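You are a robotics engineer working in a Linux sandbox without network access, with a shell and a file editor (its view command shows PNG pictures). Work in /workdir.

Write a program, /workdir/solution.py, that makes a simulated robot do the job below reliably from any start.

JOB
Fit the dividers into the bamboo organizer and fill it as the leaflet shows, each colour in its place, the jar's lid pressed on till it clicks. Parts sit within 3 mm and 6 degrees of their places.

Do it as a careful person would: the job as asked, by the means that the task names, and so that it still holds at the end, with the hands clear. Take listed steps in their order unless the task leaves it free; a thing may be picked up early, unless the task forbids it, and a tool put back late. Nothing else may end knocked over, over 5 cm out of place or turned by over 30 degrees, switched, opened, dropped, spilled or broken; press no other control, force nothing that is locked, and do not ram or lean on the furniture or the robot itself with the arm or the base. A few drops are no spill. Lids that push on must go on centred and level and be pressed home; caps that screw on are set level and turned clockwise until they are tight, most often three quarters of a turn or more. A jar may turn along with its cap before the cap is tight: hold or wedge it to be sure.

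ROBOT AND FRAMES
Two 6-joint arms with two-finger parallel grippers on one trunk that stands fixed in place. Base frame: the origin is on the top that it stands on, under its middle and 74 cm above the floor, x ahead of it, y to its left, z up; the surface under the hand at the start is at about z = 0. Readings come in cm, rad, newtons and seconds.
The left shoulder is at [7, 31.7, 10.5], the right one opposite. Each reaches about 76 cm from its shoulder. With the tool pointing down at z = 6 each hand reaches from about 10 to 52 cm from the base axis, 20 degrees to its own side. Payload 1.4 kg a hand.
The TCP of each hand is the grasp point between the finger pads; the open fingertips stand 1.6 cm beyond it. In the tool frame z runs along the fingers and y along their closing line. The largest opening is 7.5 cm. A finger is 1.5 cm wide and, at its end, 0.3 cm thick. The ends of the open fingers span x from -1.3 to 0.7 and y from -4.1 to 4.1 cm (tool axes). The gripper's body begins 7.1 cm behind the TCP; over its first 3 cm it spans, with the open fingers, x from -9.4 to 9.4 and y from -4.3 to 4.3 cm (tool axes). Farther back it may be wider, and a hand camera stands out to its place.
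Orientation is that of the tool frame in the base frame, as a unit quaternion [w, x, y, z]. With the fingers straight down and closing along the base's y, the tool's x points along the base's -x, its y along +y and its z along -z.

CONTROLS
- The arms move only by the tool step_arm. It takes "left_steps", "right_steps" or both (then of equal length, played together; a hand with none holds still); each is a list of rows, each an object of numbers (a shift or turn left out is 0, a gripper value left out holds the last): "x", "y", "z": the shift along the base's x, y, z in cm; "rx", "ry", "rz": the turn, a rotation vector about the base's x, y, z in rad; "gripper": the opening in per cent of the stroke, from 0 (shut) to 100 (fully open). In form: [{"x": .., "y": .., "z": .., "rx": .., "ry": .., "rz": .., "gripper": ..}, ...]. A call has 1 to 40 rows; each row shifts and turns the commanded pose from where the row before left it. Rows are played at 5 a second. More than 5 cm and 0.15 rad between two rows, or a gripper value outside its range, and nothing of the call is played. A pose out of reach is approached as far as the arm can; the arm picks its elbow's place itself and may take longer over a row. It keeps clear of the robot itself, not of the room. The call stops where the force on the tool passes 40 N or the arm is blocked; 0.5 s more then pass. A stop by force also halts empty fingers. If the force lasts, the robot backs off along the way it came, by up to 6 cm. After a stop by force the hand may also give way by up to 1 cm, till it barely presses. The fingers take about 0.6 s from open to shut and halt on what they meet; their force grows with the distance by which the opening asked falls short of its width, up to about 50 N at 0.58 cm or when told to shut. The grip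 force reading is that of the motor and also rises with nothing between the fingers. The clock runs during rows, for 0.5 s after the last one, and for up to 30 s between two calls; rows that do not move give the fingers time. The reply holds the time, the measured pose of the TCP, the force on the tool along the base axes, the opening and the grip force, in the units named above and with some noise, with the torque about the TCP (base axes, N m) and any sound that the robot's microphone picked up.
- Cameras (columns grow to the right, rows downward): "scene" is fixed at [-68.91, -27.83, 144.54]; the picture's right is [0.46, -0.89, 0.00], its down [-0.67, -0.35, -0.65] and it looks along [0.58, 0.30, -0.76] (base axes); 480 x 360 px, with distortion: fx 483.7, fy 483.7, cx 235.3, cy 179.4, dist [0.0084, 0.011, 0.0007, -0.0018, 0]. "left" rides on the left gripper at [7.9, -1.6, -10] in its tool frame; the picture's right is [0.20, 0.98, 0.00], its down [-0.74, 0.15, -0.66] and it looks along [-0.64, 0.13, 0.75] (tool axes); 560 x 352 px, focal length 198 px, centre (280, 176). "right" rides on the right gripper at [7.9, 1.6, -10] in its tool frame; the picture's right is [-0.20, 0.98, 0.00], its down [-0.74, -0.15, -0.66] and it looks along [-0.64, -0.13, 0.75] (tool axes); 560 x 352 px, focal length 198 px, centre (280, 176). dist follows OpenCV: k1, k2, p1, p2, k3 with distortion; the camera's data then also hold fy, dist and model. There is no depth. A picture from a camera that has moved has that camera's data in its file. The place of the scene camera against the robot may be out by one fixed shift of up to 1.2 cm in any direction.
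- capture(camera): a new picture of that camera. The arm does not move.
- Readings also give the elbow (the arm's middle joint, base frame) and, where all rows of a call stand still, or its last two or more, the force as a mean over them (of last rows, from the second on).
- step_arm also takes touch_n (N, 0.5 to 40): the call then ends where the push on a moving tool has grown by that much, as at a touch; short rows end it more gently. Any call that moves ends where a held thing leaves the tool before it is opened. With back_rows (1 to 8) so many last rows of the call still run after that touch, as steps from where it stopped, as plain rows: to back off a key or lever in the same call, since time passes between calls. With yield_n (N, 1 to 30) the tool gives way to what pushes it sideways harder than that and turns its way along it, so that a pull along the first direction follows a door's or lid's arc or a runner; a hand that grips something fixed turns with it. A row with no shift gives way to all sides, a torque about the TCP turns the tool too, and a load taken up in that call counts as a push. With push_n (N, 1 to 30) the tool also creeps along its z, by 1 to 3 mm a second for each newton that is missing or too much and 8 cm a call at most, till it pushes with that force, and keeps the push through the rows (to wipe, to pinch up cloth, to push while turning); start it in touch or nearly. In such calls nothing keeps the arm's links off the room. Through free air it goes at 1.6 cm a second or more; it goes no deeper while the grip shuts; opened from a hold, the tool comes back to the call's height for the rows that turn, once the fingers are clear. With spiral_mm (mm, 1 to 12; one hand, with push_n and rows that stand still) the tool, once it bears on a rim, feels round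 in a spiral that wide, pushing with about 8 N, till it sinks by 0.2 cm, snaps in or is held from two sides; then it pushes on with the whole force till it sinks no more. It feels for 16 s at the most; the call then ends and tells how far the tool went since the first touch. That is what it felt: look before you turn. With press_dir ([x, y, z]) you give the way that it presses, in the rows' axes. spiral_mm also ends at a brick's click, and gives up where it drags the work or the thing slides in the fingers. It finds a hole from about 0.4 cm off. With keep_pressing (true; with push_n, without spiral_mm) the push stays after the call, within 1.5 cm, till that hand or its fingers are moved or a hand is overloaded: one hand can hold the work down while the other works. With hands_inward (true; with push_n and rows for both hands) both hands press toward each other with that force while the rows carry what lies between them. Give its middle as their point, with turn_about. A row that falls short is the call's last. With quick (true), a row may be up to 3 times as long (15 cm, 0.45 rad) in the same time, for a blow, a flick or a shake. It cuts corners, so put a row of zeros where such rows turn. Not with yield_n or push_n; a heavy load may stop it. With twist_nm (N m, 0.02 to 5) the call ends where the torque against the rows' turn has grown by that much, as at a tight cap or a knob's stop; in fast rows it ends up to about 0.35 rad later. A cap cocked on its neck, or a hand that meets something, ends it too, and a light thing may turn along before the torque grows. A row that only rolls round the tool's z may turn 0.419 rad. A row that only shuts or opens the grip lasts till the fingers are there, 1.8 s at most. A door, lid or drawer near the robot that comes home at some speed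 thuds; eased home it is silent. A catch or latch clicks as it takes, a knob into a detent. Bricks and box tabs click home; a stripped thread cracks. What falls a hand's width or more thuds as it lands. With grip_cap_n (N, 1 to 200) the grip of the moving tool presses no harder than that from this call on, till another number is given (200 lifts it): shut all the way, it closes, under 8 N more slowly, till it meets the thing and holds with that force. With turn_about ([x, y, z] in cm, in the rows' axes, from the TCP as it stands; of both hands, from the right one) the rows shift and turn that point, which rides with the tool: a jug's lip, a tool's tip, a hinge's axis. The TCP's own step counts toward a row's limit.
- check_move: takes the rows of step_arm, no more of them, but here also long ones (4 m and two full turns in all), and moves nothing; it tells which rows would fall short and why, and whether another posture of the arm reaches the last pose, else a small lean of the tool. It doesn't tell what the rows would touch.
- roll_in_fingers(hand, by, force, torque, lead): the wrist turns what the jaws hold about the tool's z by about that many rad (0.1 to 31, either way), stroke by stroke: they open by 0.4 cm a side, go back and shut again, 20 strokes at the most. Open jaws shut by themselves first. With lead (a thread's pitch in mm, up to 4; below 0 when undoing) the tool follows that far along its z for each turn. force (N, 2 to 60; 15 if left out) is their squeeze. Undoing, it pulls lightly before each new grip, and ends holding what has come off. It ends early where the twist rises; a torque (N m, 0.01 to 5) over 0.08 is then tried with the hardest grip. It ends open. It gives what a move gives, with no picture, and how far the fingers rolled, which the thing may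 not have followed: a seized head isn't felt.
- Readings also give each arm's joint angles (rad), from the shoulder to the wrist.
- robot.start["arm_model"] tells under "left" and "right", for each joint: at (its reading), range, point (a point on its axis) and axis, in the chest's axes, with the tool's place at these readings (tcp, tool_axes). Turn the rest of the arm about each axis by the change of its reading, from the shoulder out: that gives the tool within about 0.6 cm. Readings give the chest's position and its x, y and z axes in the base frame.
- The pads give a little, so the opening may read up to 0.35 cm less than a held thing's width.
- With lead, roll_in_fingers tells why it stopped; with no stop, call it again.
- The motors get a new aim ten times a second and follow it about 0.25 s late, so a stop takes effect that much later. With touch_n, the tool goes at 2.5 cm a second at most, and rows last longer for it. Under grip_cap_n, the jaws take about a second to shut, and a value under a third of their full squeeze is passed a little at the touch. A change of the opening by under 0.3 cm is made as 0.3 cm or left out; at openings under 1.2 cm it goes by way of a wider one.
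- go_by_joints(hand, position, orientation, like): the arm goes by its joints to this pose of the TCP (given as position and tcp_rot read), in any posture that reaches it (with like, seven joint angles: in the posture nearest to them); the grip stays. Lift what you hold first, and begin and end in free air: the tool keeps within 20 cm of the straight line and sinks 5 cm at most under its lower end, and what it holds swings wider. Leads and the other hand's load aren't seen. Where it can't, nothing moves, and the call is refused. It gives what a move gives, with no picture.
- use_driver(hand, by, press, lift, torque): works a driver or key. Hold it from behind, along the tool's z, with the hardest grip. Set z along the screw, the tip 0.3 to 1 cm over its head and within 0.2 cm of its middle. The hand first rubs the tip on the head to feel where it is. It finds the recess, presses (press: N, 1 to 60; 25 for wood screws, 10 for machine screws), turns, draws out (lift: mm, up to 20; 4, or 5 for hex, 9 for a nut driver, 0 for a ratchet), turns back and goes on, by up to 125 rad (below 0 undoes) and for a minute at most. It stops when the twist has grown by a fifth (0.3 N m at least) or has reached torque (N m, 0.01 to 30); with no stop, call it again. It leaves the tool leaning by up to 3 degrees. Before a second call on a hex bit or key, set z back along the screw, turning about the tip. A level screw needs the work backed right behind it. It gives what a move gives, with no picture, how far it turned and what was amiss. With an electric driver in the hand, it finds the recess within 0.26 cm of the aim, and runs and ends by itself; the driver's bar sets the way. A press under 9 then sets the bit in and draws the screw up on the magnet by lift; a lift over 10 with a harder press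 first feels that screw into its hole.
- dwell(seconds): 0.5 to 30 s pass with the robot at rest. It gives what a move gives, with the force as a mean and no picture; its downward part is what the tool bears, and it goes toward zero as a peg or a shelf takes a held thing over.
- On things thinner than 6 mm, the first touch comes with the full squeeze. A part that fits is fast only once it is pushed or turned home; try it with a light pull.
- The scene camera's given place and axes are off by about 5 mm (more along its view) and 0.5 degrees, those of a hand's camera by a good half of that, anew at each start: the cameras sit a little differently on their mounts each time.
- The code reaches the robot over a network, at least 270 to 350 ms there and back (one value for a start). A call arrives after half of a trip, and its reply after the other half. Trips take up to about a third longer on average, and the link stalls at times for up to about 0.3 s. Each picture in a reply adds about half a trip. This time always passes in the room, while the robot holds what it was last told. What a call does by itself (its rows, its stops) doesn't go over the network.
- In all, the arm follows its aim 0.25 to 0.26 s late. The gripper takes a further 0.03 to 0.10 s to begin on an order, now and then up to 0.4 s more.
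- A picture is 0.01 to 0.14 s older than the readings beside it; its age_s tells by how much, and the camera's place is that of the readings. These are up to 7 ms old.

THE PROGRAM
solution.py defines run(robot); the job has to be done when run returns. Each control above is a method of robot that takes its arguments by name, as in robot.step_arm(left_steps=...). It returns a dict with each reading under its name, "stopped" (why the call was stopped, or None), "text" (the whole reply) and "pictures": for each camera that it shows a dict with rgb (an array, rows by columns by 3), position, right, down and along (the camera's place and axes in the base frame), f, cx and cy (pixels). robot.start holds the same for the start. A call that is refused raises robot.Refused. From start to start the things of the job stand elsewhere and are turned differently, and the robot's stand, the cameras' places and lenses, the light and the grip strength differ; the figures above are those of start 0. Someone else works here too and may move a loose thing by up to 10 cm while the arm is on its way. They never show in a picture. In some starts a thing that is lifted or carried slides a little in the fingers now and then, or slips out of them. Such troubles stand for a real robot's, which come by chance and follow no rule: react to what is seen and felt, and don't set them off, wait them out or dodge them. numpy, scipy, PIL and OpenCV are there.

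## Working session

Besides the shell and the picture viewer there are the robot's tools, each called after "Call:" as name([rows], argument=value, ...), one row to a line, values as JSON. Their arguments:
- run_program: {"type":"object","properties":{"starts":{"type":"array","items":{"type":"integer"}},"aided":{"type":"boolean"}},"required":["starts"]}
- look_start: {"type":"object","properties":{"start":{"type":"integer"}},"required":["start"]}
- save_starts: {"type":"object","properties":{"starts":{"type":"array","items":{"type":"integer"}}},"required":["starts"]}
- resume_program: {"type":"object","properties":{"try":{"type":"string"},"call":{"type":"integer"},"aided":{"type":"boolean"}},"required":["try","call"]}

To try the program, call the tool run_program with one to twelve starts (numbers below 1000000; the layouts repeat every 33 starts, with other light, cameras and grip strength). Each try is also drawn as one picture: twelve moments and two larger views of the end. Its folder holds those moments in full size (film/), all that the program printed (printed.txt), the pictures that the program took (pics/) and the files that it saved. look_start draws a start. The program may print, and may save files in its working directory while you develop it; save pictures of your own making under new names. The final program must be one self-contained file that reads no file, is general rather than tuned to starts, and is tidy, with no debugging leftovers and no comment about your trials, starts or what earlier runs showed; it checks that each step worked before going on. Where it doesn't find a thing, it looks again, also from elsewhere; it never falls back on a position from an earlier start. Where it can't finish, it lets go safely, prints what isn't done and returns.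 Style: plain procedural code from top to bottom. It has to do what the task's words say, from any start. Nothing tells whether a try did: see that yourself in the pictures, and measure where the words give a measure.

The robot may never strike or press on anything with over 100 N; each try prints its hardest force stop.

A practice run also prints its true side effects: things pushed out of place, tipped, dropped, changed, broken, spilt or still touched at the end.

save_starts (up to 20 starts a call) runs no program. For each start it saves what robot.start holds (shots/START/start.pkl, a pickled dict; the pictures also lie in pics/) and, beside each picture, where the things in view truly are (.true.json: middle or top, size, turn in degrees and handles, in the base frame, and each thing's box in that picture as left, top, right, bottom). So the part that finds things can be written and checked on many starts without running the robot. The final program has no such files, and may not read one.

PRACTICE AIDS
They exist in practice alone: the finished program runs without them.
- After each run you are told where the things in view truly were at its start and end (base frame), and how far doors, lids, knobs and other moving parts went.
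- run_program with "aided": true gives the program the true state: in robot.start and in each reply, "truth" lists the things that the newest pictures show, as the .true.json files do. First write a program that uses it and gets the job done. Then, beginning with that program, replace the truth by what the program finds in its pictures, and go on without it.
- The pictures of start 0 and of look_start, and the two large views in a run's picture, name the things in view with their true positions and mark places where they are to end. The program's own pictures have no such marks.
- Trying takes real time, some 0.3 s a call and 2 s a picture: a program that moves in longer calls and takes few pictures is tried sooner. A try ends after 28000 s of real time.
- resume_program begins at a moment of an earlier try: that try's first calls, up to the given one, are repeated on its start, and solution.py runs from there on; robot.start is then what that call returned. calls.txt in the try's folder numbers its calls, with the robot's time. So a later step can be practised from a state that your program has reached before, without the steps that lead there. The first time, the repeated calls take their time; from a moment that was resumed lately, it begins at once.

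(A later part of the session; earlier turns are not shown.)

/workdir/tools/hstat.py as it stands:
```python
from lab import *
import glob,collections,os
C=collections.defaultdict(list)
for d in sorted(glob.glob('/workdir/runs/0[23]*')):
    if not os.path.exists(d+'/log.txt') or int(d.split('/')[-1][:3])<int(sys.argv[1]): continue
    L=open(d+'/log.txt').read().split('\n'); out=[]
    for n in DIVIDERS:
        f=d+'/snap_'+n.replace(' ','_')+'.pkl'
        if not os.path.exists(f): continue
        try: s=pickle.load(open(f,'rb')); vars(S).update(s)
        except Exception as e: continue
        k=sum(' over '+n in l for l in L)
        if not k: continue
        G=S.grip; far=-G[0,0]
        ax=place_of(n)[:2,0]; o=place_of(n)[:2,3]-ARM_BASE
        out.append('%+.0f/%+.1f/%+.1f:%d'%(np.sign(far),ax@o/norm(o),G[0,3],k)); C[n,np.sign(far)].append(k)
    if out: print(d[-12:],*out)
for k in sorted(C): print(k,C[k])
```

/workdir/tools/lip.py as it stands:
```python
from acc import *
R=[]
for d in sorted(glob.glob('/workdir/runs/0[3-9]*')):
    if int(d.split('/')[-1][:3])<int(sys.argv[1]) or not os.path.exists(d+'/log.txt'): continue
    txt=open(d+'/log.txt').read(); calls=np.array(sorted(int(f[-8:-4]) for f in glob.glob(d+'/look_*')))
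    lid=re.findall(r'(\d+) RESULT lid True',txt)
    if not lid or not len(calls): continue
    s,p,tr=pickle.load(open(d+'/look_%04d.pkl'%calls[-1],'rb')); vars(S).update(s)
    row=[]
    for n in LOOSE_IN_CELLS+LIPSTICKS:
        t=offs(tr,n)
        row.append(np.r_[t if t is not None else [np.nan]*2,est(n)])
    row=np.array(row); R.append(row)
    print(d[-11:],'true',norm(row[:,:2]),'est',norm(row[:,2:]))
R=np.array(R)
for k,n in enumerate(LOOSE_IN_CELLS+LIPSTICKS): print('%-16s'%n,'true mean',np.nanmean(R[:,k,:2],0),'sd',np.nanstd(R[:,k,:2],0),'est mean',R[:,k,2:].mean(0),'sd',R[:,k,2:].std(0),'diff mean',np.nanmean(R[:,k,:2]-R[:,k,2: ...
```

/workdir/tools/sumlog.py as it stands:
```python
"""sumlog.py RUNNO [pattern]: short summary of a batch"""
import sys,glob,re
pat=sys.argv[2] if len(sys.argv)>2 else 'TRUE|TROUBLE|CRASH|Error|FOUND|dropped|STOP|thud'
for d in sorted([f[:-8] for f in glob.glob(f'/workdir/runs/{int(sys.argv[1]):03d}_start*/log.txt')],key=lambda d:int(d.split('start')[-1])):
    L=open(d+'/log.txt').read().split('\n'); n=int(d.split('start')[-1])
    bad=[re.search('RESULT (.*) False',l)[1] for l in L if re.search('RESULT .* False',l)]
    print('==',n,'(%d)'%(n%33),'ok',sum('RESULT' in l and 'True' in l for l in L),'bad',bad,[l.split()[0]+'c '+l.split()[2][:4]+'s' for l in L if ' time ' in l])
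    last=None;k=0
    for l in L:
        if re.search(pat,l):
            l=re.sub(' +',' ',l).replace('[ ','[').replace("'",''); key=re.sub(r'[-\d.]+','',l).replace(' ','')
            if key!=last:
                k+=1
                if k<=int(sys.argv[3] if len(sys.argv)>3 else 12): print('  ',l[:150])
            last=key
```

Call:
run_program(starts=[92,93,62,64,65,84], aided=true)

```text
start 92: the program ran to its end; ended at 1351 s after 915 calls; force stops 0; side effects: none; picture: runs/043_start92/film.png
truly, at the start (base frame, cm): bamboo organizer middle [38.7, 27.1, 2.3], turned -136.0 degrees; long divider middle [63.1, 41.3, 2.5], turned -135.0 degrees; long divider middle [60.6, 43.6, 2.5], turned -135.0 degrees; cross divider middle [58.2, 46.0, 2.5], turned -135.0 degrees; cross divider middle [55.8, 48.4, 2.5], turned -135.0 degrees; short divider middle [53.4, 50.8, 2.5], turned -135.0 degrees; red nail polish middle [22.9, 31.4, 4.0], turned -110.0 degrees; teal nail polish middle [18.6, 24.5, 4.0], turned -129.0 degrees; yellow nail polish middle [7.5, 15.6, 4.0], turned -126.0 degrees; blue nail polish middle [11.5, 8.3, 4.0], turned -172.0 degrees; lipstick stand middle [29.9, 4.0, 2.7], turned -149.0 degrees; pink lipstick middle [21.3, 19.1, 3.6], turned -146.0 degrees; orange lipstick middle [26.2, 16.7, 3.6], turned -165.0 degrees; purple lipstick middle [22.0, 9.4, 3.6], turned -117.0 degrees; cotton swab jar middle [18.4, -0.7, 3.5], turned -138.0 degrees; jar lid middle [32.9, -3.9, 0.7], turned -122.0 degrees
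truly, at the end (base frame, cm): bamboo organizer middle [38.7, 27.0, 2.3], turned 164.0 degrees; long divider middle [38.3, 25.7, 2.5], turned 164.0 degrees; long divider middle [39.6, 29.9, 2.5], turned 164.0 degrees; cross divider middle [40.0, 26.6, 2.5], turned -106.0 degrees; cross divider middle [44.3, 25.5, 2.5], turned -106.0 degrees; short divider middle [33.8, 25.9, 2.5], turned -106.0 degrees; red nail polish middle [47.8, 29.8, 4.5], turned -119.0 degrees; teal nail polish middle [43.6, 31.1, 4.5], turned -169.0 degrees; yellow nail polish middle [46.7, 25.6, 4.5], turned -85.0 degrees; blue nail polish middle [42.3, 26.8, 4.5], turned -127.0 degrees; lipstick stand middle [35.9, 33.2, 3.2], turned 164.0 degrees; pink lipstick middle [39.1, 32.3, 6.9], turned -146.0 degrees; orange lipstick middle [35.9, 33.2, 6.9], turned -162.0 degrees; purple lipstick middle [32.7, 34.1, 6.9], turned -44.0 degrees; cotton swab jar middle [30.5, 24.7, 4.0], turned -130.0 degrees; jar lid middle [30.5, 24.7, 7.4], turned -117.0 degrees
All parts are in place.

start 93: the program ran to its end; ended at 1460 s after 957 calls; force stops 0; side effects: none; picture: runs/043_start93/film.png
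truly, at the start (base frame, cm): bamboo organizer middle [41.8, 24.1, 2.3], turned -141.0 degrees; long divider middle [66.6, 43.6, 2.5], turned -112.0 degrees; long divider middle [63.4, 44.8, 2.5], turned -112.0 degrees; cross divider middle [60.3, 46.1, 2.5], turned -112.0 degrees; cross divider middle [57.1, 47.4, 2.5], turned -112.0 degrees; short divider middle [54.0, 48.6, 2.5], turned -112.0 degrees; red nail polish middle [22.7, 33.1, 4.0], turned -167.0 degrees; teal nail polish middle [16.1, 24.3, 4.0], turned -113.0 degrees; yellow nail polish middle [16.8, -1.5, 4.0], turned -125.0 degrees; blue nail polish middle [7.1, 16.7, 4.0], turned -118.0 degrees; lipstick stand middle [30.4, 7.1, 2.7], turned -126.0 degrees; pink lipstick middle [24.8, 19.4, 3.6], turned -111.0 degrees; orange lipstick middle [22.7, 9.1, 3.6], turned -145.0 degrees; purple lipstick middle [11.3, 11.9, 3.6], turned -111.0 degrees; cotton swab jar middle [32.1, -2.9, 3.5], turned -129.0 degrees; jar lid middle [25.0, -8.5, 0.7], turned -108.0 degrees
truly, at the end (base frame, cm): bamboo organizer middle [40.0, 23.6, 2.3], turned 157.0 degrees; long divider middle [39.4, 22.3, 2.5], turned 157.0 degrees; long divider middle [41.1, 26.4, 2.5], turned 157.0 degrees; cross divider middle [41.2, 23.0, 2.5], turned -113.0 degrees; cross divider middle [45.3, 21.3, 2.5], turned -113.0 degrees; short divider middle [34.9, 23.1, 2.5], turned -112.0 degrees; red nail polish middle [49.3, 25.2, 4.5], turned 173.0 degrees; teal nail polish middle [45.2, 27.1, 4.5], turned 111.0 degrees; yellow nail polish middle [47.6, 21.2, 4.5], turned -70.0 degrees; blue nail polish middle [43.7, 23.0, 4.5], turned -83.0 degrees; lipstick stand middle [37.8, 30.2, 3.2], turned -23.0 degrees; pink lipstick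 middle [41.0, 28.8, 6.9], turned -117.0 degrees; orange lipstick middle [37.9, 30.1, 6.9], turned -90.0 degrees; purple lipstick middle [34.8, 31.4, 6.9], turned -91.0 degrees; cotton swab jar middle [31.4, 22.4, 4.0], turned -120.0 degrees; jar lid middle [31.4, 22.4, 7.4], turned -106.0 degrees
All parts are in place.

start 62: the program ran to its end; ended at 1429 s after 950 calls; force stops 0; side effects: none; picture: runs/043_start62/film.png
truly, at the start (base frame, cm): bamboo organizer middle [37.7, 24.5, 2.3], turned -127.0 degrees; long divider middle [57.4, 43.4, 2.5], turned -112.0 degrees; long divider middle [54.2, 44.7, 2.5], turned -112.0 degrees; cross divider middle [51.1, 45.9, 2.5], turned -112.0 degrees; cross divider middle [47.9, 47.2, 2.5], turned -112.0 degrees; short divider middle [44.8, 48.5, 2.5], turned -112.0 degrees; red nail polish middle [20.4, 18.5, 4.0], turned -151.0 degrees; teal nail polish middle [14.0, 20.2, 4.0], turned -125.0 degrees; yellow nail polish middle [6.7, 12.8, 4.0], turned -159.0 degrees; blue nail polish middle [10.5, 4.6, 4.0], turned -148.0 degrees; lipstick stand middle [28.2, 4.6, 2.7], turned -128.0 degrees; pink lipstick middle [27.5, 11.3, 3.6], turned -135.0 degrees; orange lipstick middle [22.6, 13.8, 3.6], turned -119.0 degrees; purple lipstick middle [37.6, 5.8, 3.6], turned -158.0 degrees; cotton swab jar middle [32.0, -2.5, 3.5], turned -133.0 degrees; jar lid middle [30.0, -11.8, 0.7], turned -161.0 degrees
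truly, at the end (base frame, cm): bamboo organizer middle [37.1, 24.6, 2.3], turned 166.0 degrees; long divider middle [36.7, 23.3, 2.5], turned 166.0 degrees; long divider middle [37.9, 27.5, 2.5], turned 166.0 degrees; cross divider middle [38.5, 24.3, 2.5], turned -104.0 degrees; cross divider middle [42.7, 23.2, 2.5], turned -104.0 degrees; short divider middle [32.2, 23.3, 2.5], turned -103.0 degrees; red nail polish middle [46.1, 27.8, 4.5], turned -148.0 degrees; teal nail polish middle [41.8, 28.8, 4.5], turned -129.0 degrees; yellow nail polish middle [45.1, 23.4, 4.5], turned -116.0 degrees; blue nail polish middle [40.8, 24.5, 4.5], turned -110.0 degrees; lipstick stand middle [34.2, 30.6, 3.2], turned -14.0 degrees; pink lipstick middle [37.5, 29.9, 6.9], turned -115.0 degrees; orange lipstick middle [34.3, 30.7, 6.9], turned -108.0 degrees; purple lipstick middle [31.0, 31.5, 6.9], turned -107.0 degrees; cotton swab jar middle [28.9, 22.1, 4.0], turned -120.0 degrees; jar lid middle [28.9, 22.1, 7.4], turned -162.0 degrees
All parts are in place.

start 64: the program ran to its end; ended at 1515 s after 979 calls; force stops 0; side effects: none; picture: runs/043_start64/film.png
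truly, at the start (base frame, cm): bamboo organizer middle [41.2, 23.5, 2.3], turned -135.0 degrees; long divider middle [63.6, 37.2, 2.5], turned -139.0 degrees; long divider middle [61.4, 39.8, 2.5], turned -139.0 degrees; cross divider middle [59.2, 42.4, 2.5], turned -139.0 degrees; cross divider middle [57.0, 44.9, 2.5], turned -139.0 degrees; short divider middle [54.7, 47.5, 2.5], turned -139.0 degrees; red nail polish middle [25.8, 28.3, 4.0], turned -161.0 degrees; teal nail polish middle [16.4, 22.9, 4.0], turned -122.0 degrees; yellow nail polish middle [13.0, 16.3, 4.0], turned -113.0 degrees; blue nail polish middle [9.2, 0.9, 4.0], turned -141.0 degrees; lipstick stand middle [32.3, 4.4, 2.7], turned -140.0 degrees; pink lipstick middle [23.4, 17.3, 3.6], turned -146.0 degrees; orange lipstick middle [31.3, 12.4, 3.6], turned -112.0 degrees; purple lipstick middle [14.9, 6.0, 3.6], turned -126.0 degrees; cotton swab jar middle [15.4, -2.0, 3.5], turned -134.0 degrees; jar lid middle [23.1, 8.2, 0.7], turned -155.0 degrees
truly, at the end (base frame, cm): bamboo organizer middle [41.1, 21.1, 2.3], turned 152.0 degrees; long divider middle [40.4, 19.9, 2.5], turned 152.0 degrees; long divider middle [42.5, 23.7, 2.5], turned 152.0 degrees; cross divider middle [42.3, 20.4, 2.5], turned -118.0 degrees; cross divider middle [46.2, 18.3, 2.5], turned -118.0 degrees; short divider middle [36.0, 21.0, 2.5], turned -118.0 degrees; red nail polish middle [50.7, 21.8, 4.5], turned -168.0 degrees; teal nail polish middle [46.7, 23.9, 4.5], turned -153.0 degrees; yellow nail polish middle [48.6, 18.0, 4.5], turned -116.0 degrees; blue nail polish middle [44.7, 20.1, 4.5], turned -21.0 degrees; lipstick stand middle [39.7, 27.8, 3.2], turned 152.0 degrees; pink lipstick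 middle [42.6, 26.2, 6.9], turned -115.0 degrees; orange lipstick middle [39.6, 27.8, 6.9], turned -143.0 degrees; purple lipstick middle [36.8, 29.3, 6.9], turned -44.0 degrees; cotton swab jar middle [32.7, 20.6, 4.0], turned -124.0 degrees; jar lid middle [32.7, 20.6, 7.4], turned -146.0 degrees
All parts are in place.

start 65: the program ran to its end; ended at 1999 s after 1358 calls; force stops 0; side effects: none; picture: runs/043_start65/film.png
truly, at the start (base frame, cm): bamboo organizer middle [39.5, 23.1, 2.3], turned -129.0 degrees; long divider middle [66.8, 38.0, 2.5], turned -103.0 degrees; long divider middle [63.5, 38.8, 2.5], turned -103.0 degrees; cross divider middle [60.1, 39.6, 2.5], turned -103.0 degrees; cross divider middle [56.8, 40.4, 2.5], turned -103.0 degrees; short divider middle [53.5, 41.2, 2.5], turned -103.0 degrees; red nail polish middle [22.8, 27.8, 4.0], turned -108.0 degrees; teal nail polish middle [17.3, 19.9, 4.0], turned -163.0 degrees; yellow nail polish middle [8.7, 14.9, 4.0], turned -148.0 degrees; blue nail polish middle [3.8, 9.0, 4.0], turned -142.0 degrees; lipstick stand middle [36.9, 1.1, 2.7], turned -124.0 degrees; pink lipstick middle [22.8, 14.1, 3.6], turned -105.0 degrees; orange lipstick middle [28.0, 7.6, 3.6], turned -141.0 degrees; purple lipstick middle [14.7, 7.5, 3.6], turned -145.0 degrees; cotton swab jar middle [13.4, -4.7, 3.5], turned -155.0 degrees; jar lid middle [19.7, 1.8, 0.7], turned -135.0 degrees
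truly, at the end (base frame, cm): bamboo organizer middle [37.6, 23.7, 2.3], turned 162.0 degrees; long divider middle [37.2, 22.4, 2.5], turned 162.0 degrees; long divider middle [38.6, 26.6, 2.5], turned 162.0 degrees; cross divider middle [38.9, 23.3, 2.5], turned -108.0 degrees; cross divider middle [43.1, 21.9, 2.5], turned -108.0 degrees; short divider middle [32.7, 22.9, 2.5], turned -108.0 degrees; red nail polish middle [46.8, 26.2, 4.5], turned -105.0 degrees; teal nail polish middle [42.6, 27.6, 4.5], turned -155.0 degrees; yellow nail polish middle [45.3, 21.9, 4.5], turned -132.0 degrees; blue nail polish middle [41.2, 23.2, 4.5], turned -37.0 degrees; lipstick stand middle [35.1, 30.0, 3.2], turned -18.0 degrees; pink lipstick middle [38.2, 29.0, 6.9], turned -78.0 degrees; orange lipstick middle [35.1, 30.0, 6.9], turned -143.0 degrees; purple lipstick middle [31.9, 31.1, 6.9], turned -71.0 degrees; cotton swab jar middle [29.1, 21.7, 4.0], turned 66.0 degrees; jar lid middle [29.1, 21.7, 7.4], turned -131.0 degrees
All parts are in place.

start 84: the program ran to its end; ended at 1150 s after 664 calls; force stops 0; side effects: none; picture: runs/043_start84/film.png
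truly, at the start (base frame, cm): bamboo organizer middle [40.3, 21.0, 2.3], turned -134.0 degrees; long divider middle [56.2, 48.0, 2.5], turned -121.0 degrees; long divider middle [53.3, 49.8, 2.5], turned -121.0 degrees; cross divider middle [50.4, 51.5, 2.5], turned -121.0 degrees; cross divider middle [47.6, 53.3, 2.5], turned -121.0 degrees; short divider middle [44.7, 55.1, 2.5], turned -121.0 degrees; red nail polish middle [20.8, 23.7, 4.0], turned -159.0 degrees; teal nail polish middle [16.8, 14.5, 4.0], turned -135.0 degrees; yellow nail polish middle [7.8, 17.0, 4.0], turned -148.0 degrees; blue nail polish middle [9.5, 2.4, 4.0], turned -150.0 degrees; lipstick stand middle [34.9, 0.7, 2.7], turned -133.0 degrees; pink lipstick middle [33.8, 7.6, 3.6], turned -109.0 degrees; orange lipstick middle [22.5, 11.9, 3.6], turned -159.0 degrees; purple lipstick middle [22.7, 17.8, 3.6], turned -129.0 degrees; cotton swab jar middle [12.8, -4.4, 3.5], turned -159.0 degrees; jar lid middle [22.5, -5.9, 0.7], turned -141.0 degrees
truly, at the end (base frame, cm): bamboo organizer middle [38.8, 22.1, 2.3], turned 160.0 degrees; long divider middle [38.3, 20.8, 2.5], turned 161.0 degrees; long divider middle [39.8, 24.9, 2.5], turned 161.0 degrees; cross divider middle [40.1, 21.6, 2.5], turned -110.0 degrees; cross divider middle [44.3, 20.2, 2.5], turned -110.0 degrees; short divider middle [33.9, 21.3, 2.5], turned -110.0 degrees; red nail polish middle [48.1, 24.3, 4.5], turned -149.0 degrees; teal nail polish middle [43.9, 25.8, 4.5], turned -131.0 degrees; yellow nail polish middle [46.6, 20.2, 4.5], turned -123.0 degrees; blue nail polish middle [42.4, 21.6, 4.5], turned -37.0 degrees; lipstick stand middle [40.5, -7.1, 2.7], turned -135.0 degrees; pink lipstick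 middle [33.8, 7.6, 3.6], turned -109.0 degrees; orange lipstick middle [22.5, 11.9, 3.6], turned -159.0 degrees; purple lipstick middle [22.7, 17.8, 3.6], turned -129.0 degrees; cotton swab jar middle [12.8, -4.4, 3.5], turned -159.0 degrees; jar lid middle [22.5, -5.9, 0.7], turned -141.0 degrees
Not done: stand, pink lipstick, orange lipstick, purple lipstick, jar, lid.
```

```bash
cd /workdir; export OMP_NUM_THREADS=1 OPENBLAS_NUM_THREADS=1; python3 tools/sumlog.py 043 'TRUE|TROUBLE|CRASH|Error|FOUND|dropped|STOP|thud|caught|FINAL|replan|LEVEL' 50; cd tools; python3 lip.py 43; python3 hstat.py 43 | tail -5; awk '$1>=610' ../runs/043_start84/log.txt | cut -c1-200
```

```text
== 62 (29) ok 20 bad [] []
    51 TRUE moved bamboo organizer [37.7 24.5 2.3] -> [36.9 24.7 2.3] tilt 0
    142 LEVEL swung -20 true-est [0.74 -0.21 -0.09] tilt 0 est 0.4 swing [0.09 0. -0.47 -0.11 -0.59 0.13]
    155 LEVEL back true-est [0.76 -0.24 -0.13] tilt 0 est 0.8 swing [0.42 0. -0.72 -0.14 -1.07 0. ]
    268 FOUND rack [50.55 45.84 -0. ] -> [50.36 46.18 0. ]
    285 TRUE inhand second cross divider [0.36 0.12 0.14] tilt 7 (7) op 0.31
    285 caught second cross divider [-0.13 -0.15 3.09 0. 0.12 0.01] None
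    346 LEVEL swung 7 true-est [0.09 -0.16 -0.1 ] tilt 0 est 1.4 swing [0.08 0. -0.08 0.05 -1.2 -0.03]
    358 LEVEL back true-est [0.04 -0.22 -0.08] tilt 0 est 1.7 swing [-0.02 0. -0.05 0.02 -1.72 -0.01]
    361 TRUE inhand short divider [0.31 -0.21 -0.51] tilt 5 (5) op 0.31
    949 FINAL ora:0.21/0.0/0 pur:0.21/0.0/0
== 64 (31) ok 20 bad [] []
    40 TRUE moved bamboo organizer [41.2 23.5 2.3] -> [46.2 19.2 2.3] tilt 0
    40 FOUND organizer [40.98 23.49 0. ] -> [45.8 19.21 0. ]
    50 replan organizer [] None
    66 TRUE moved bamboo organizer [46.2 19.2 2.3] -> [40.8 21.8 2.3] tilt 0
    199 LEVEL swung -20 true-est [0.45 0.09 -0.1 ] tilt 1 est 0.8 swing [0.4 0.01 -0.26 0.12 -0.73 0.06]
    213 LEVEL back true-est [-0.28 0.28 -0.11] tilt 1 est 1.0 swing [0.67 0.03 -0.5 -0.07 -1.08 0.15]
    263 TRUE inhand first cross divider [0.34 -0.19 0.53] tilt 9 (-0) op 0.33
    283 caught first cross divider [-0.12 -0.11 3.48 -0. 0.09 0.01] None
    386 LEVEL swung 7 true-est [0.38 0.04 -0.05] tilt 0 est 1.2 swing [0.17 0. 0.05 0.05 -1.17 -0.04]
    398 LEVEL back true-est [0.28 0.03 -0.01] tilt 1 est 2.0 swing [-0.04 0.01 0.04 0.01 -1.65 0.04]
    978 FINAL
== 65 (32) ok 20 bad [] []
    54 TRUE moved bamboo organizer [39.5 23.1 2.3] -> [38.6 23.3 2.3] tilt 0
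    185 LEVEL swung -7 true-est [-0.72 0.32 0.01] tilt 0 est 0.3 swing [0.13 0.01 0.14 0.09 0.22 -0. ]
    200 LEVEL back true-est [-0.7 0.24 0.02] tilt 0 est 0.5 swing [0.29 0.01 0.21 -0.05 -0.67 0.13]
    238 TROUBLE first cross divider a pose is out of reach at [pick_up, grasp, reach_for, travel, way_to]
    363 LEVEL swung 7 true-est [-0.81 0.18 -0.06] tilt 1 est 2.0 swing [0.18 0. 0.15 0.03 -1.49 -0.04]
    375 LEVEL back true-est [-0.85 0.2 0.06] tilt 0 est 0.1 swing [0. 0.01 0.21 0.03 -0.05 -0.01]
    574 TRUE inhand blue polish [-0.86 0.53 -0.02] tilt 5 (5) op 1.67
    624 TRUE inhand stand [-0.5 0.11 -0.67] tilt 0 (-0) op 3.55
    806 TRUE inhand purple lipstick [-0.79 0.13 0.06] tilt 6 (5) op 1.88
    928 TRUE moved cotton swab jar [13.4 -4.7 3.5] -> [5.7 -11.1 3.5] tilt 0
    928 FOUND jar [13.4 -4.67 -0. ] -> [5.63 -10.84 0. ]
    933 TROUBLE jar there is no free way at [pick_up, grasp, reach_for, travel]
   1357 FINAL jar:0.21/-0.0/0 lid:0.21/0.0/0
== 84 (18) ok 9 bad [] []
    52 TRUE moved bamboo organizer [40.3 21. 2.3] -> [38.3 22.5 2.3] tilt 0
    131 LEVEL swung 7 true-est [0.16 0.23 0.07] tilt 0 est 0.9 swing [0.43 0.01 -0.04 0.07 -1.02 0.08]
    144 LEVEL back true-est [0.05 0.23 0.05] tilt 0 est 0.2 swing [0.4 0.02 -0.08 -0.02 -0.19 0.11]
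    295 LEVEL swung -12 true-est [-0.09 0.12 -0.05] tilt 0 est 0.2 swing [-0.11 0.01 -0.3 -0.01 0.31 0.04]
    307 LEVEL back true-est [-0.05 0.14 0.02] tilt 0 est 1.7 swing [0.13 0.01 -0.54 0.03 -1.41 0.03]
    635 TRUE moved lipstick stand [34.9 0.7 2.7] -> [40.5 -7.1 2.7] tilt 0
    635 TROUBLE stand the stand is not where it was at [pick_up, grasp, reach_for]
    643 FOUND stand [34.87 0.37 -0.01] -> [40.46 -7.38 0. ]
    643 TROUBLE stand there is no grip for the stand at [pick_up, clear_round]
    663 FINAL sta:35.82/-0.5/0 pin:20.57/-3.3/0 ora:21.67/-3.3/0 pur:15.87/-3.3/0 jar:30.48/-0.5/0 lid:27.53/-6.7/0
== 92 (26) ok 20 bad [] []
    158 LEVEL swung -7 true-est [0.28 -0.03 0.02] tilt 0 est 0.6 swing [-0.07 0.01 0.09 0.13 0.09 -0.13]
    172 LEVEL back true-est [0.16 -0.01 0.06] tilt 0 est 0.7 swing [0.04 0.02 0.27 0.05 -1.03 0.05]
    236 TRUE inhand first cross divider [0.1 0.05 0.18] tilt 6 (5) op 0.32
    236 caught first cross divider [-0.16 -0.14 3.34 -0. 0.11 0. ] None
    354 LEVEL swung -20 true-est [0. -0.01 -0.09] tilt 0 est 0.6 swing [-0.1 0.01 -0.02 0.01 0. -0.02]
    364 LEVEL back true-est [-0.03 -0.08 -0.08] tilt 0 est 1.9 swing [-0.01 0.01 -0.11 0.04 -2.06 0.05]
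    598 TRUE moved lipstick stand [29.9 4. 2.7] -> [33. 8.1 2.7] tilt 0
    598 FOUND stand [29.94 3.83 -0. ] -> [33.05 8.02 -0. ]
    598 TROUBLE stand the stand is not where it was at [pick_up, grasp, reach_for]
    914 FINAL
== 93 (27) ok 20 bad [] []
    53 TRUE moved bamboo organizer [41.8 24.1 2.3] -> [39.7 24.2 2.3] tilt 0
    167 LEVEL swung -20 true-est [-0.06 -0.18 -0.09] tilt 0 est 0.4 swing [0.13 0. -0.18 0.03 -0.56 -0.07]
    179 LEVEL back true-est [-0.13 -0.05 -0.05] tilt 0 est 0.9 swing [0.49 0. -0.33 -0.01 -0.86 -0.04]
    344 LEVEL swung -7 true-est [-0.62 -0.05 -0.02] tilt 0 est 2.2 swing [0.02 0. -0.17 0.04 -2.05 0.05]
    356 LEVEL back true-est [-0.43 0.05 -0.03] tilt 0 est 2.5 swing [0.42 0. 0.03 0.05 -2.54 -0.05]
    956 FINAL sta:0.20/0.0/0
043_start62 true [0.09 0.06 0.06 0.01 0.16 0.05 0.11 0.21 0.21] est [0.11 0.06 0.04 0.05 0.09 0.14 0.12 0.17 0.18]
043_start64 true [0.17 0.1  0.08 0.05 0.06 0.12 0.07 0.07 0.16] est [0.07 0.15 0.05 0.02 0.1  0.05 0.08 0.14 0.09]
043_start65 true [0.03 0.07 0.18 0.16 0.08 0.21 0.07 0.08 0.12] est [0.08 0.12 0.15 0.1  0.06 0.24 0.11 0.09 0.15]
043_start92 true [0.02 0.09 0.1  0.08 0.01 0.09 0.08 0.01 0.08] est [0.11 0.03 0.05 0.05 0.07 0.04 0.06 0.07 0.13]
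043_start93 true [0.11 0.19 0.08 0.1  0.2  0.16 0.11 0.08 0.06] est [0.09 0.12 0.08 0.11 0.15 0.15 0.05 0.03 0.08]
red polish       true mean [0.   0.01] sd [0.08 0.06] est mean [0.06 0.03] sd [0.04 0.05] diff mean [-0.06 -0.02] sd [0.04 0.05]
teal polish      true mean [ 0.06 -0.02] sd [0.07 0.07] est mean [ 0.05 -0.01] sd [0.05 0.08] diff mean [ 0.   -0.01] sd [0.06 0.04]
yellow polish    true mean [-0.    0.03] sd [0.08 0.06] est mean [ 0.05 -0.01] sd [0.05 0.04] diff mean [-0.06  0.04] sd [0.04 0.04]
blue polish      true mean [0.   0.01] sd [0.05 0.08] est mean [-0.02  0.02] sd [0.04 0.05] diff mean [ 0.02 -0.  ] sd [0.04 0.04]
stand            true mean [-0. -0.] sd [0.11 0.05] est mean [0.04 0.03] sd [0.08 0.03] diff mean [-0.04 -0.03] sd [0.06 0.04]
jar              true mean [0.04 0.05] sd [0.11 0.05] est mean [0.08 0.05] sd [0.08 0.08] diff mean [-0.04  0.01] sd [0.05 0.04]
pink lipstick    true mean [ 0.04 -0.01] sd [0.08 0.02] est mean [0.01 0.02] sd [0.07 0.05] diff mean [ 0.03 -0.03] sd [0.03 0.05]
orange lipstick  true mean [-0.03 -0.  ] sd [0.1  0.03] est mean [0.02 0.03] sd [0.1  0.03] diff mean [-0.04 -0.03] sd [0.05 0.04]
purple lipstick  true mean [-0.1  -0.01] sd [0.08 0.04] est mean [-0.12  0.  ] sd [0.04 0.04] diff mean [ 0.02 -0.01] sd [0.06 0.08]
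 610 lower blue polish [2.81 2.83 0.  ] [ 0.1 -0.3  0.6]
 611 lower blue polish [2.26 2.32 0.  ] [0.2 0.  0.6]
 612 lower blue polish [1.71 1.75 0.  ] [0.  0.2 0.7]
 613 lower blue polish [1.16 1.36 0.  ] [-0.4  0.  -0.3]
 614 lower blue polish [0.61 0.67 0.  ] [ 0.1 -0.3 -0.2]
 619 middle blue polish [-0.1  0. ] [-0.6, -0.2, -0.8]
 620 middle blue polish [-0.09  0.05] [0.2, 0.4, 0.1]
 621 middle blue polish [ 0.05 -0.01] [1.4, -1.0, 0.5]
 630 SITS blue polish [ 0.05  0.04 -0.   -0.01 -0.   -0.  ] 
 630 RESULT blue polish True
 630 SNAP blue_polish
 631 grip stand cost 3.4 [ 0.2  -0.    5.88] tilt 8
 635 TRUE moved lipstick stand [34.9  0.7  2.7] -> [40.5 -7.1  2.7] tilt 0
 635 weak stand 0.04 len 318
 635 TROUBLE stand the stand is not where it was at ['pick_up', 'grasp', 'reach_for']
 637 weak stand 0.03 len 324
 640 weak stand 0.23 len 261
 640 sighting stand [ 37.86 -11.63   0.3 ] 0.4007486459336847
 643 FOUND stand [34.87  0.37 -0.01] -> [40.46 -7.38  0.  ]
 643 sighting stand [ 37.86 -11.63   0.3 ] 0.49276477365493776
 643 TROUBLE stand there is no grip for the stand at ['pick_up', 'clear_round']
 645 TROUBLE stand there is no grip for the stand at ['pick_up', 'clear_round']
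 647 TROUBLE stand there is no grip for the stand at ['pick_up', 'clear_round']
 649 TROUBLE stand there is no grip for the stand at ['pick_up', 'clear_round']
 651 TROUBLE stand there is no grip for the stand at ['pick_up', 'clear_round']
 653 TROUBLE stand there is no grip for the stand at ['pick_up', 'clear_round']
 655 TROUBLE stand there is no grip for the stand at ['pick_up', 'clear_round']
 657 TROUBLE stand there is no grip for the stand at ['pick_up', 'clear_round']
 659 TROUBLE stand there is no grip for the stand at ['pick_up', 'clear_round']
 661 SITS stand [-15.79  32.19  -0.45   0.16   0.04  64.32] 
 663 FINAL sta:35.82/-0.5/0 pin:20.57/-3.3/0 ora:21.67/-3.3/0 pur:15.87/-3.3/0 jar:30.48/-0.5/0 lid:27.53/-6.7/0
```

View /workdir/runs/043_start84/film.png

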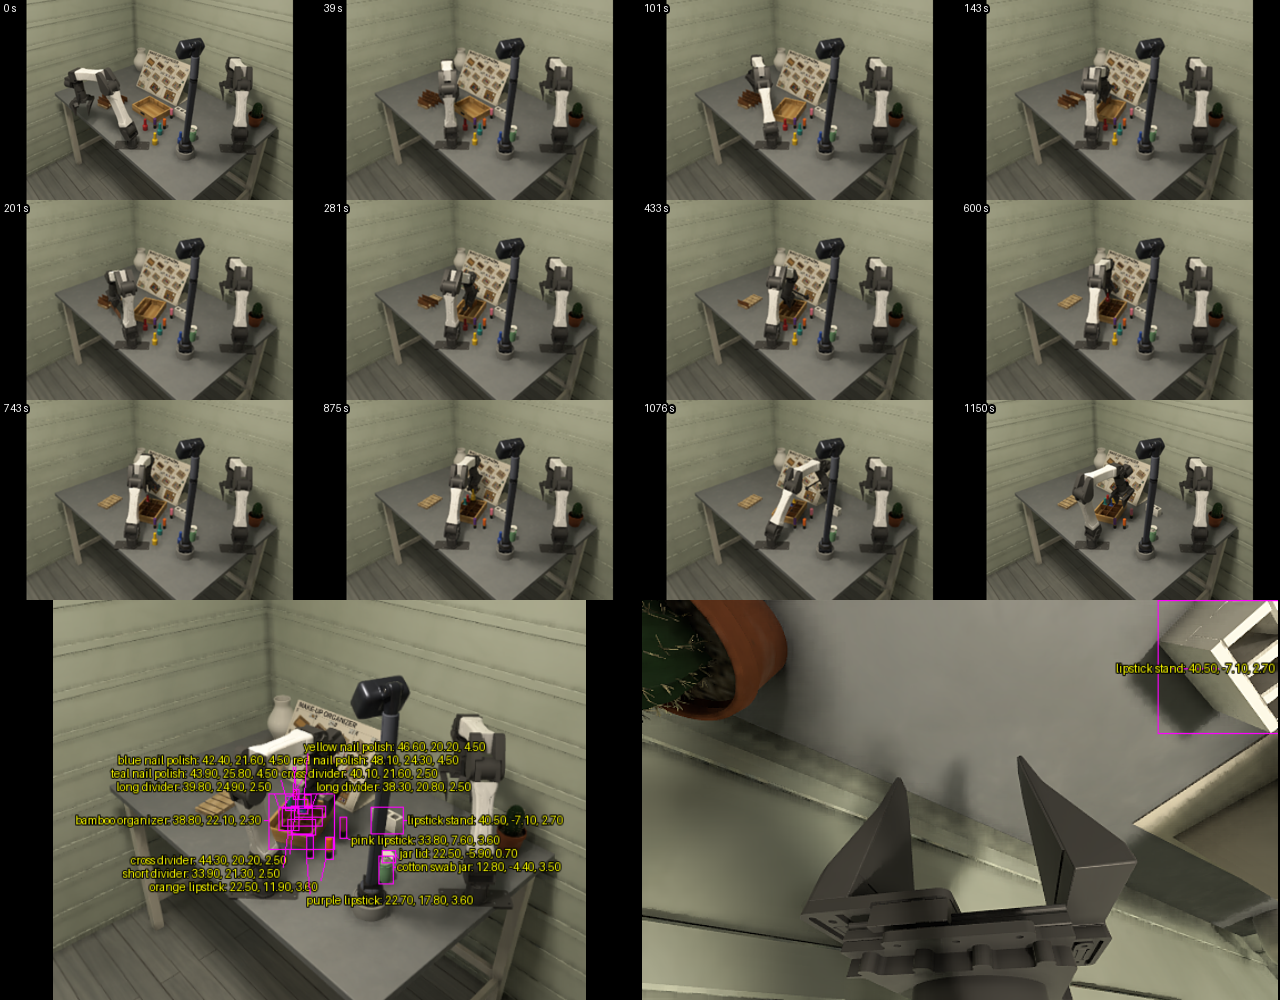

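```bash
cd /workdir; ls -t tools/*.py | xargs wc -l | head -50; grep -h "TRUE moved" runs/0*/log.txt | grep -v organizer | awk '{$1="";print}' | sort | uniq | cut -c1-110 | head -70
```

```text
    16 tools/lip.py
    18 tools/x_level.py
    18 tools/hstat.py
    58 tools/x_div.py
    17 tools/bstat.py
    34 tools/dstat.py
    49 tools/fake.py
    16 tools/x_clamp.py
    52 tools/x_leaf3.py
    21 tools/x_leaf2.py
    10 tools/x_leaf.py
    95 tools/devrun.py
     8 tools/ed.py
    23 tools/ray2.py
    15 tools/ray1.py
    22 tools/ray0.py
     8 tools/zoom.py
    16 tools/prof2.py
    38 tools/prof.py
    23 tools/drift.py
    19 tools/rel.py
    15 tools/bias2.py
    35 tools/bias.py
    36 tools/acc.py
     6 tools/full_dev.py
    16 tools/x_loc.py
    12 tools/x_shift.py
    23 tools/x_drop.py
    16 tools/body5.py
    18 tools/body4.py
    11 tools/body3.py
    23 tools/body2.py
    22 tools/body.py
    13 tools/resurvey.py
    12 tools/shares.py
    10 tools/x_ins3.py
    17 tools/x_ins2.py
    10 tools/x_sum.py
    17 tools/x_ins.py
    22 tools/see.py
    20 tools/over.py
    15 tools/sumlog.py
    12 tools/leaf2.py
    10 tools/leaf.py
    11 tools/top.py
    16 tools/slack.py
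    39 tools/shapeopt.py
    25 tools/inhand.py
    17 tools/probe_fit.py
    14 tools/tilts.py
 TRUE moved blue nail polish [44.5 -2.7 4.5] -> [43.8 -2.5 4.5] tilt 0
 TRUE moved blue nail polish [45.2 -3. 4.5] -> [44.5 -2.7 4.5] tilt 0
 TRUE moved cotton swab jar [13.4 -4.7 3.5] -> [ 5.7 -11.1 3.5] tilt 0
 TRUE moved cotton swab jar [14.4 -2.9 3.5] -> [16.3 -9.9 3.5] tilt 0
 TRUE moved cotton swab jar [14.4 2.3 5.6] -> [17.4 -8.2 2.5] tilt 90
 TRUE moved cotton swab jar [14.4 2.3 5.6] -> [31.1 3.2 2.5] tilt 90
 TRUE moved cotton swab jar [14.5 -2.9 5.4] -> [29. -0.1 3.5] tilt 180
 TRUE moved cotton swab jar [14.8 -1.9 5.4] -> [23.1 -4.8 2.5] tilt 90
 TRUE moved cotton swab jar [14.8 -1.9 5.5] -> [17.5 -1. 3.5] tilt 0
 TRUE moved cotton swab jar [15.2 -4. 3.5] -> [ 14.1 -13.4 3.5] tilt 0
 TRUE moved cotton swab jar [15.5 -2.6 3.5] -> [ 7.6 -5.1 3.5] tilt 0
 TRUE moved cotton swab jar [15.5 -2.8 5.5] -> [26.5 1.3 2.5] tilt 90
 TRUE moved cotton swab jar [16.5 -9.8 5.5] -> [ 18.8 -11.7 2.5] tilt 90
 TRUE moved cotton swab jar [21.7 -2.3 3.4] -> [22. -2.3 2.5] tilt 90
 TRUE moved cotton swab jar [21.9 -2.1 4.3] -> [22.2 -2.9 3.5] tilt 180
 TRUE moved cotton swab jar [26.6 3.3 3.5] -> [29.8 -3.1 3.5] tilt 0
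 TRUE moved cotton swab jar [26.6 3.3 5.5] -> [28.3 2.3 2.5] tilt 90
 TRUE moved cotton swab jar [28.9 40.3 3.6] -> [28.5 39.8 2.5] tilt 90
 TRUE moved cotton swab jar [29.9 -3.2 5.5] -> [31.8 -1.5 3.5] tilt 0
 TRUE moved cotton swab jar [30.3 23.1 3.4] -> [30.3 23.2 2.5] tilt 90
 TRUE moved cotton swab jar [33.5 6.4 4.3] -> [33.6 6.4 3.5] tilt 0
 TRUE moved cotton swab jar [33.8 42. 4.3] -> [33.8 42.2 3.5] tilt 0
 TRUE moved cotton swab jar [33.8 6.5 3.2] -> [33.9 6.4 2.5] tilt 90
 TRUE moved cotton swab jar [33.9 42.3 3.5] -> [33.9 42.2 2.5] tilt 90
 TRUE moved cotton swab jar [35.4 23.5 4.5] -> [35.4 23.5 3.5] tilt 0
 TRUE moved cotton swab jar [40.1 10.6 9.9] -> [39.9 10.7 4.9] tilt 8
 TRUE moved jar lid [ 22.2 -13.2 2.6] -> [28. 3.8 0.7] tilt 180
 TRUE moved jar lid [ 25.7 -10.9 2.5] -> [31. -0.2 0.7] tilt 0
 TRUE moved jar lid [14.4 -7.9 0.7] -> [ 12.6 -12.8 0.7] tilt 0
 TRUE moved jar lid [23.5 -6.9 2.6] -> [26.3 -3.1 0.7] tilt 0
 TRUE moved jar lid [23.6 -7. 2.7] -> [26.9 -2. 0.7] tilt 0
 TRUE moved jar lid [35.5 -4.5 2.6] -> [36.9 0.8 0.7] tilt 0
 TRUE moved leaflet [ 43.5 -19.8 13.3] -> [ 43. -21.3 13.3] tilt 0
 TRUE moved lipstick stand [25.7 3.4 2.7] -> [22.1 7.4 2.7] tilt 0
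 TRUE moved lipstick stand [27.4 42.5 6.1] -> [27.7 42.8 5.4] tilt 90
 TRUE moved lipstick stand [29.3 -5. 2.7] -> [29.1 -4.9 1.8] tilt 90
 TRUE moved lipstick stand [29.4 -4.7 2.5] -> [29.2 -4.7 1.8] tilt 90
 TRUE moved lipstick stand [29.7 -2.5 4.5] -> [31.1 -3.9 1.8] tilt 90
 TRUE moved lipstick stand [29.7 -2.5 4.6] -> [30.1 -3.6 1.8] tilt 90
 TRUE moved lipstick stand [29.9 2.4 4.7] -> [38.8 5.4 1.8] tilt 90
 TRUE moved lipstick stand [29.9 4. 2.7] -> [33. 8.1 2.7] tilt 0
 TRUE moved lipstick stand [30. 2.4 4.5] -> [35.1 9.9 2.7] tilt 0
 TRUE moved lipstick stand [30.1 -3.6 1.8] -> [29.7 -4.9 1.8] tilt 90
 TRUE moved lipstick stand [30.1 -7.8 2.7] -> [28.6 -7.8 2.7] tilt 0
 TRUE moved lipstick stand [31.1 -4. 1.8] -> [31.8 -5.9 1.8] tilt 90
 TRUE moved lipstick stand [31.3 -1.4 2.7] -> [31.2 -0.7 2.7] tilt 0
 TRUE moved lipstick stand [31.8 -2.6 2.7] -> [31.3 -1.4 2.7] tilt 0
 TRUE moved lipstick stand [32.7 43.5 6.2] -> [33.1 43.6 5.4] tilt 90
 TRUE moved lipstick stand [34.2 1.2 4.6] -> [40.8 2.9 1.8] tilt 90
 TRUE moved lipstick stand [34.3 1. 4.7] -> [40.3 4.6 1.8] tilt 90
 TRUE moved lipstick stand [34.5 -2.1 4.8] -> [34.6 9.1 1.8] tilt 90
 TRUE moved lipstick stand [34.5 -2.2 5. ] -> [42.4 10.4 7.3] tilt 0
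 TRUE moved lipstick stand [34.9 0.7 2.7] -> [40.5 -7.1 2.7] tilt 0
 TRUE moved lipstick stand [42. 24.8 3.4] -> [42.7 24.5 2.7] tilt 0
 TRUE moved orange lipstick [22. 8.6 5.7] -> [31.6 23.2 1.5] tilt 90
 TRUE moved orange lipstick [26.5 8.8 3.6] -> [26.1 8.2 3.7] tilt 10
 TRUE moved orange lipstick [26.6 8.6 5.6] -> [30.4 11.9 1. ] tilt 90
 TRUE moved orange lipstick [27.9 41.8 2. ] -> [27.8 41.6 1. ] tilt 90
 TRUE moved orange lipstick [32.9 42.5 4.6] -> [33.4 42.3 3.6] tilt 0
 TRUE moved orange lipstick [33.2 4.3 3.6] -> [32.6 9. 1. ] tilt 90
 TRUE moved orange lipstick [35.5 23.7 4.3] -> [35.7 23.5 3.6] tilt 0
 TRUE moved orange lipstick [36.3 12.1 3.6] -> [32.7 13.7 1. ] tilt 90
 TRUE moved orange lipstick [38.5 3.5 4.5] -> [38.6 3.6 3.6] tilt 0
 TRUE moved orange lipstick [41.6 -5.2 3.6] -> [36.3 -6.8 3.6] tilt 0
 TRUE moved pink lipstick [24. 38.9 4.6] -> [24. 38.8 3.6] tilt 0
 TRUE moved pink lipstick [24. 39.4 4.6] -> [23.9 39.4 3.6] tilt 0
 TRUE moved pink lipstick [24.2 38.8 5.6] -> [29.5 40.6 1. ] tilt 90
 TRUE moved pink lipstick [25.8 12.7 5.7] -> [31.7 7.7 1. ] tilt 90
 TRUE moved pink lipstick [27.5 42.4 4.4] -> [27.8 42.7 3.6] tilt 0
 TRUE moved pink lipstick [27.6 4.8 1. ] -> [28.2 4. 1. ] tilt 90xargs: wc: terminated by signal 13
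```

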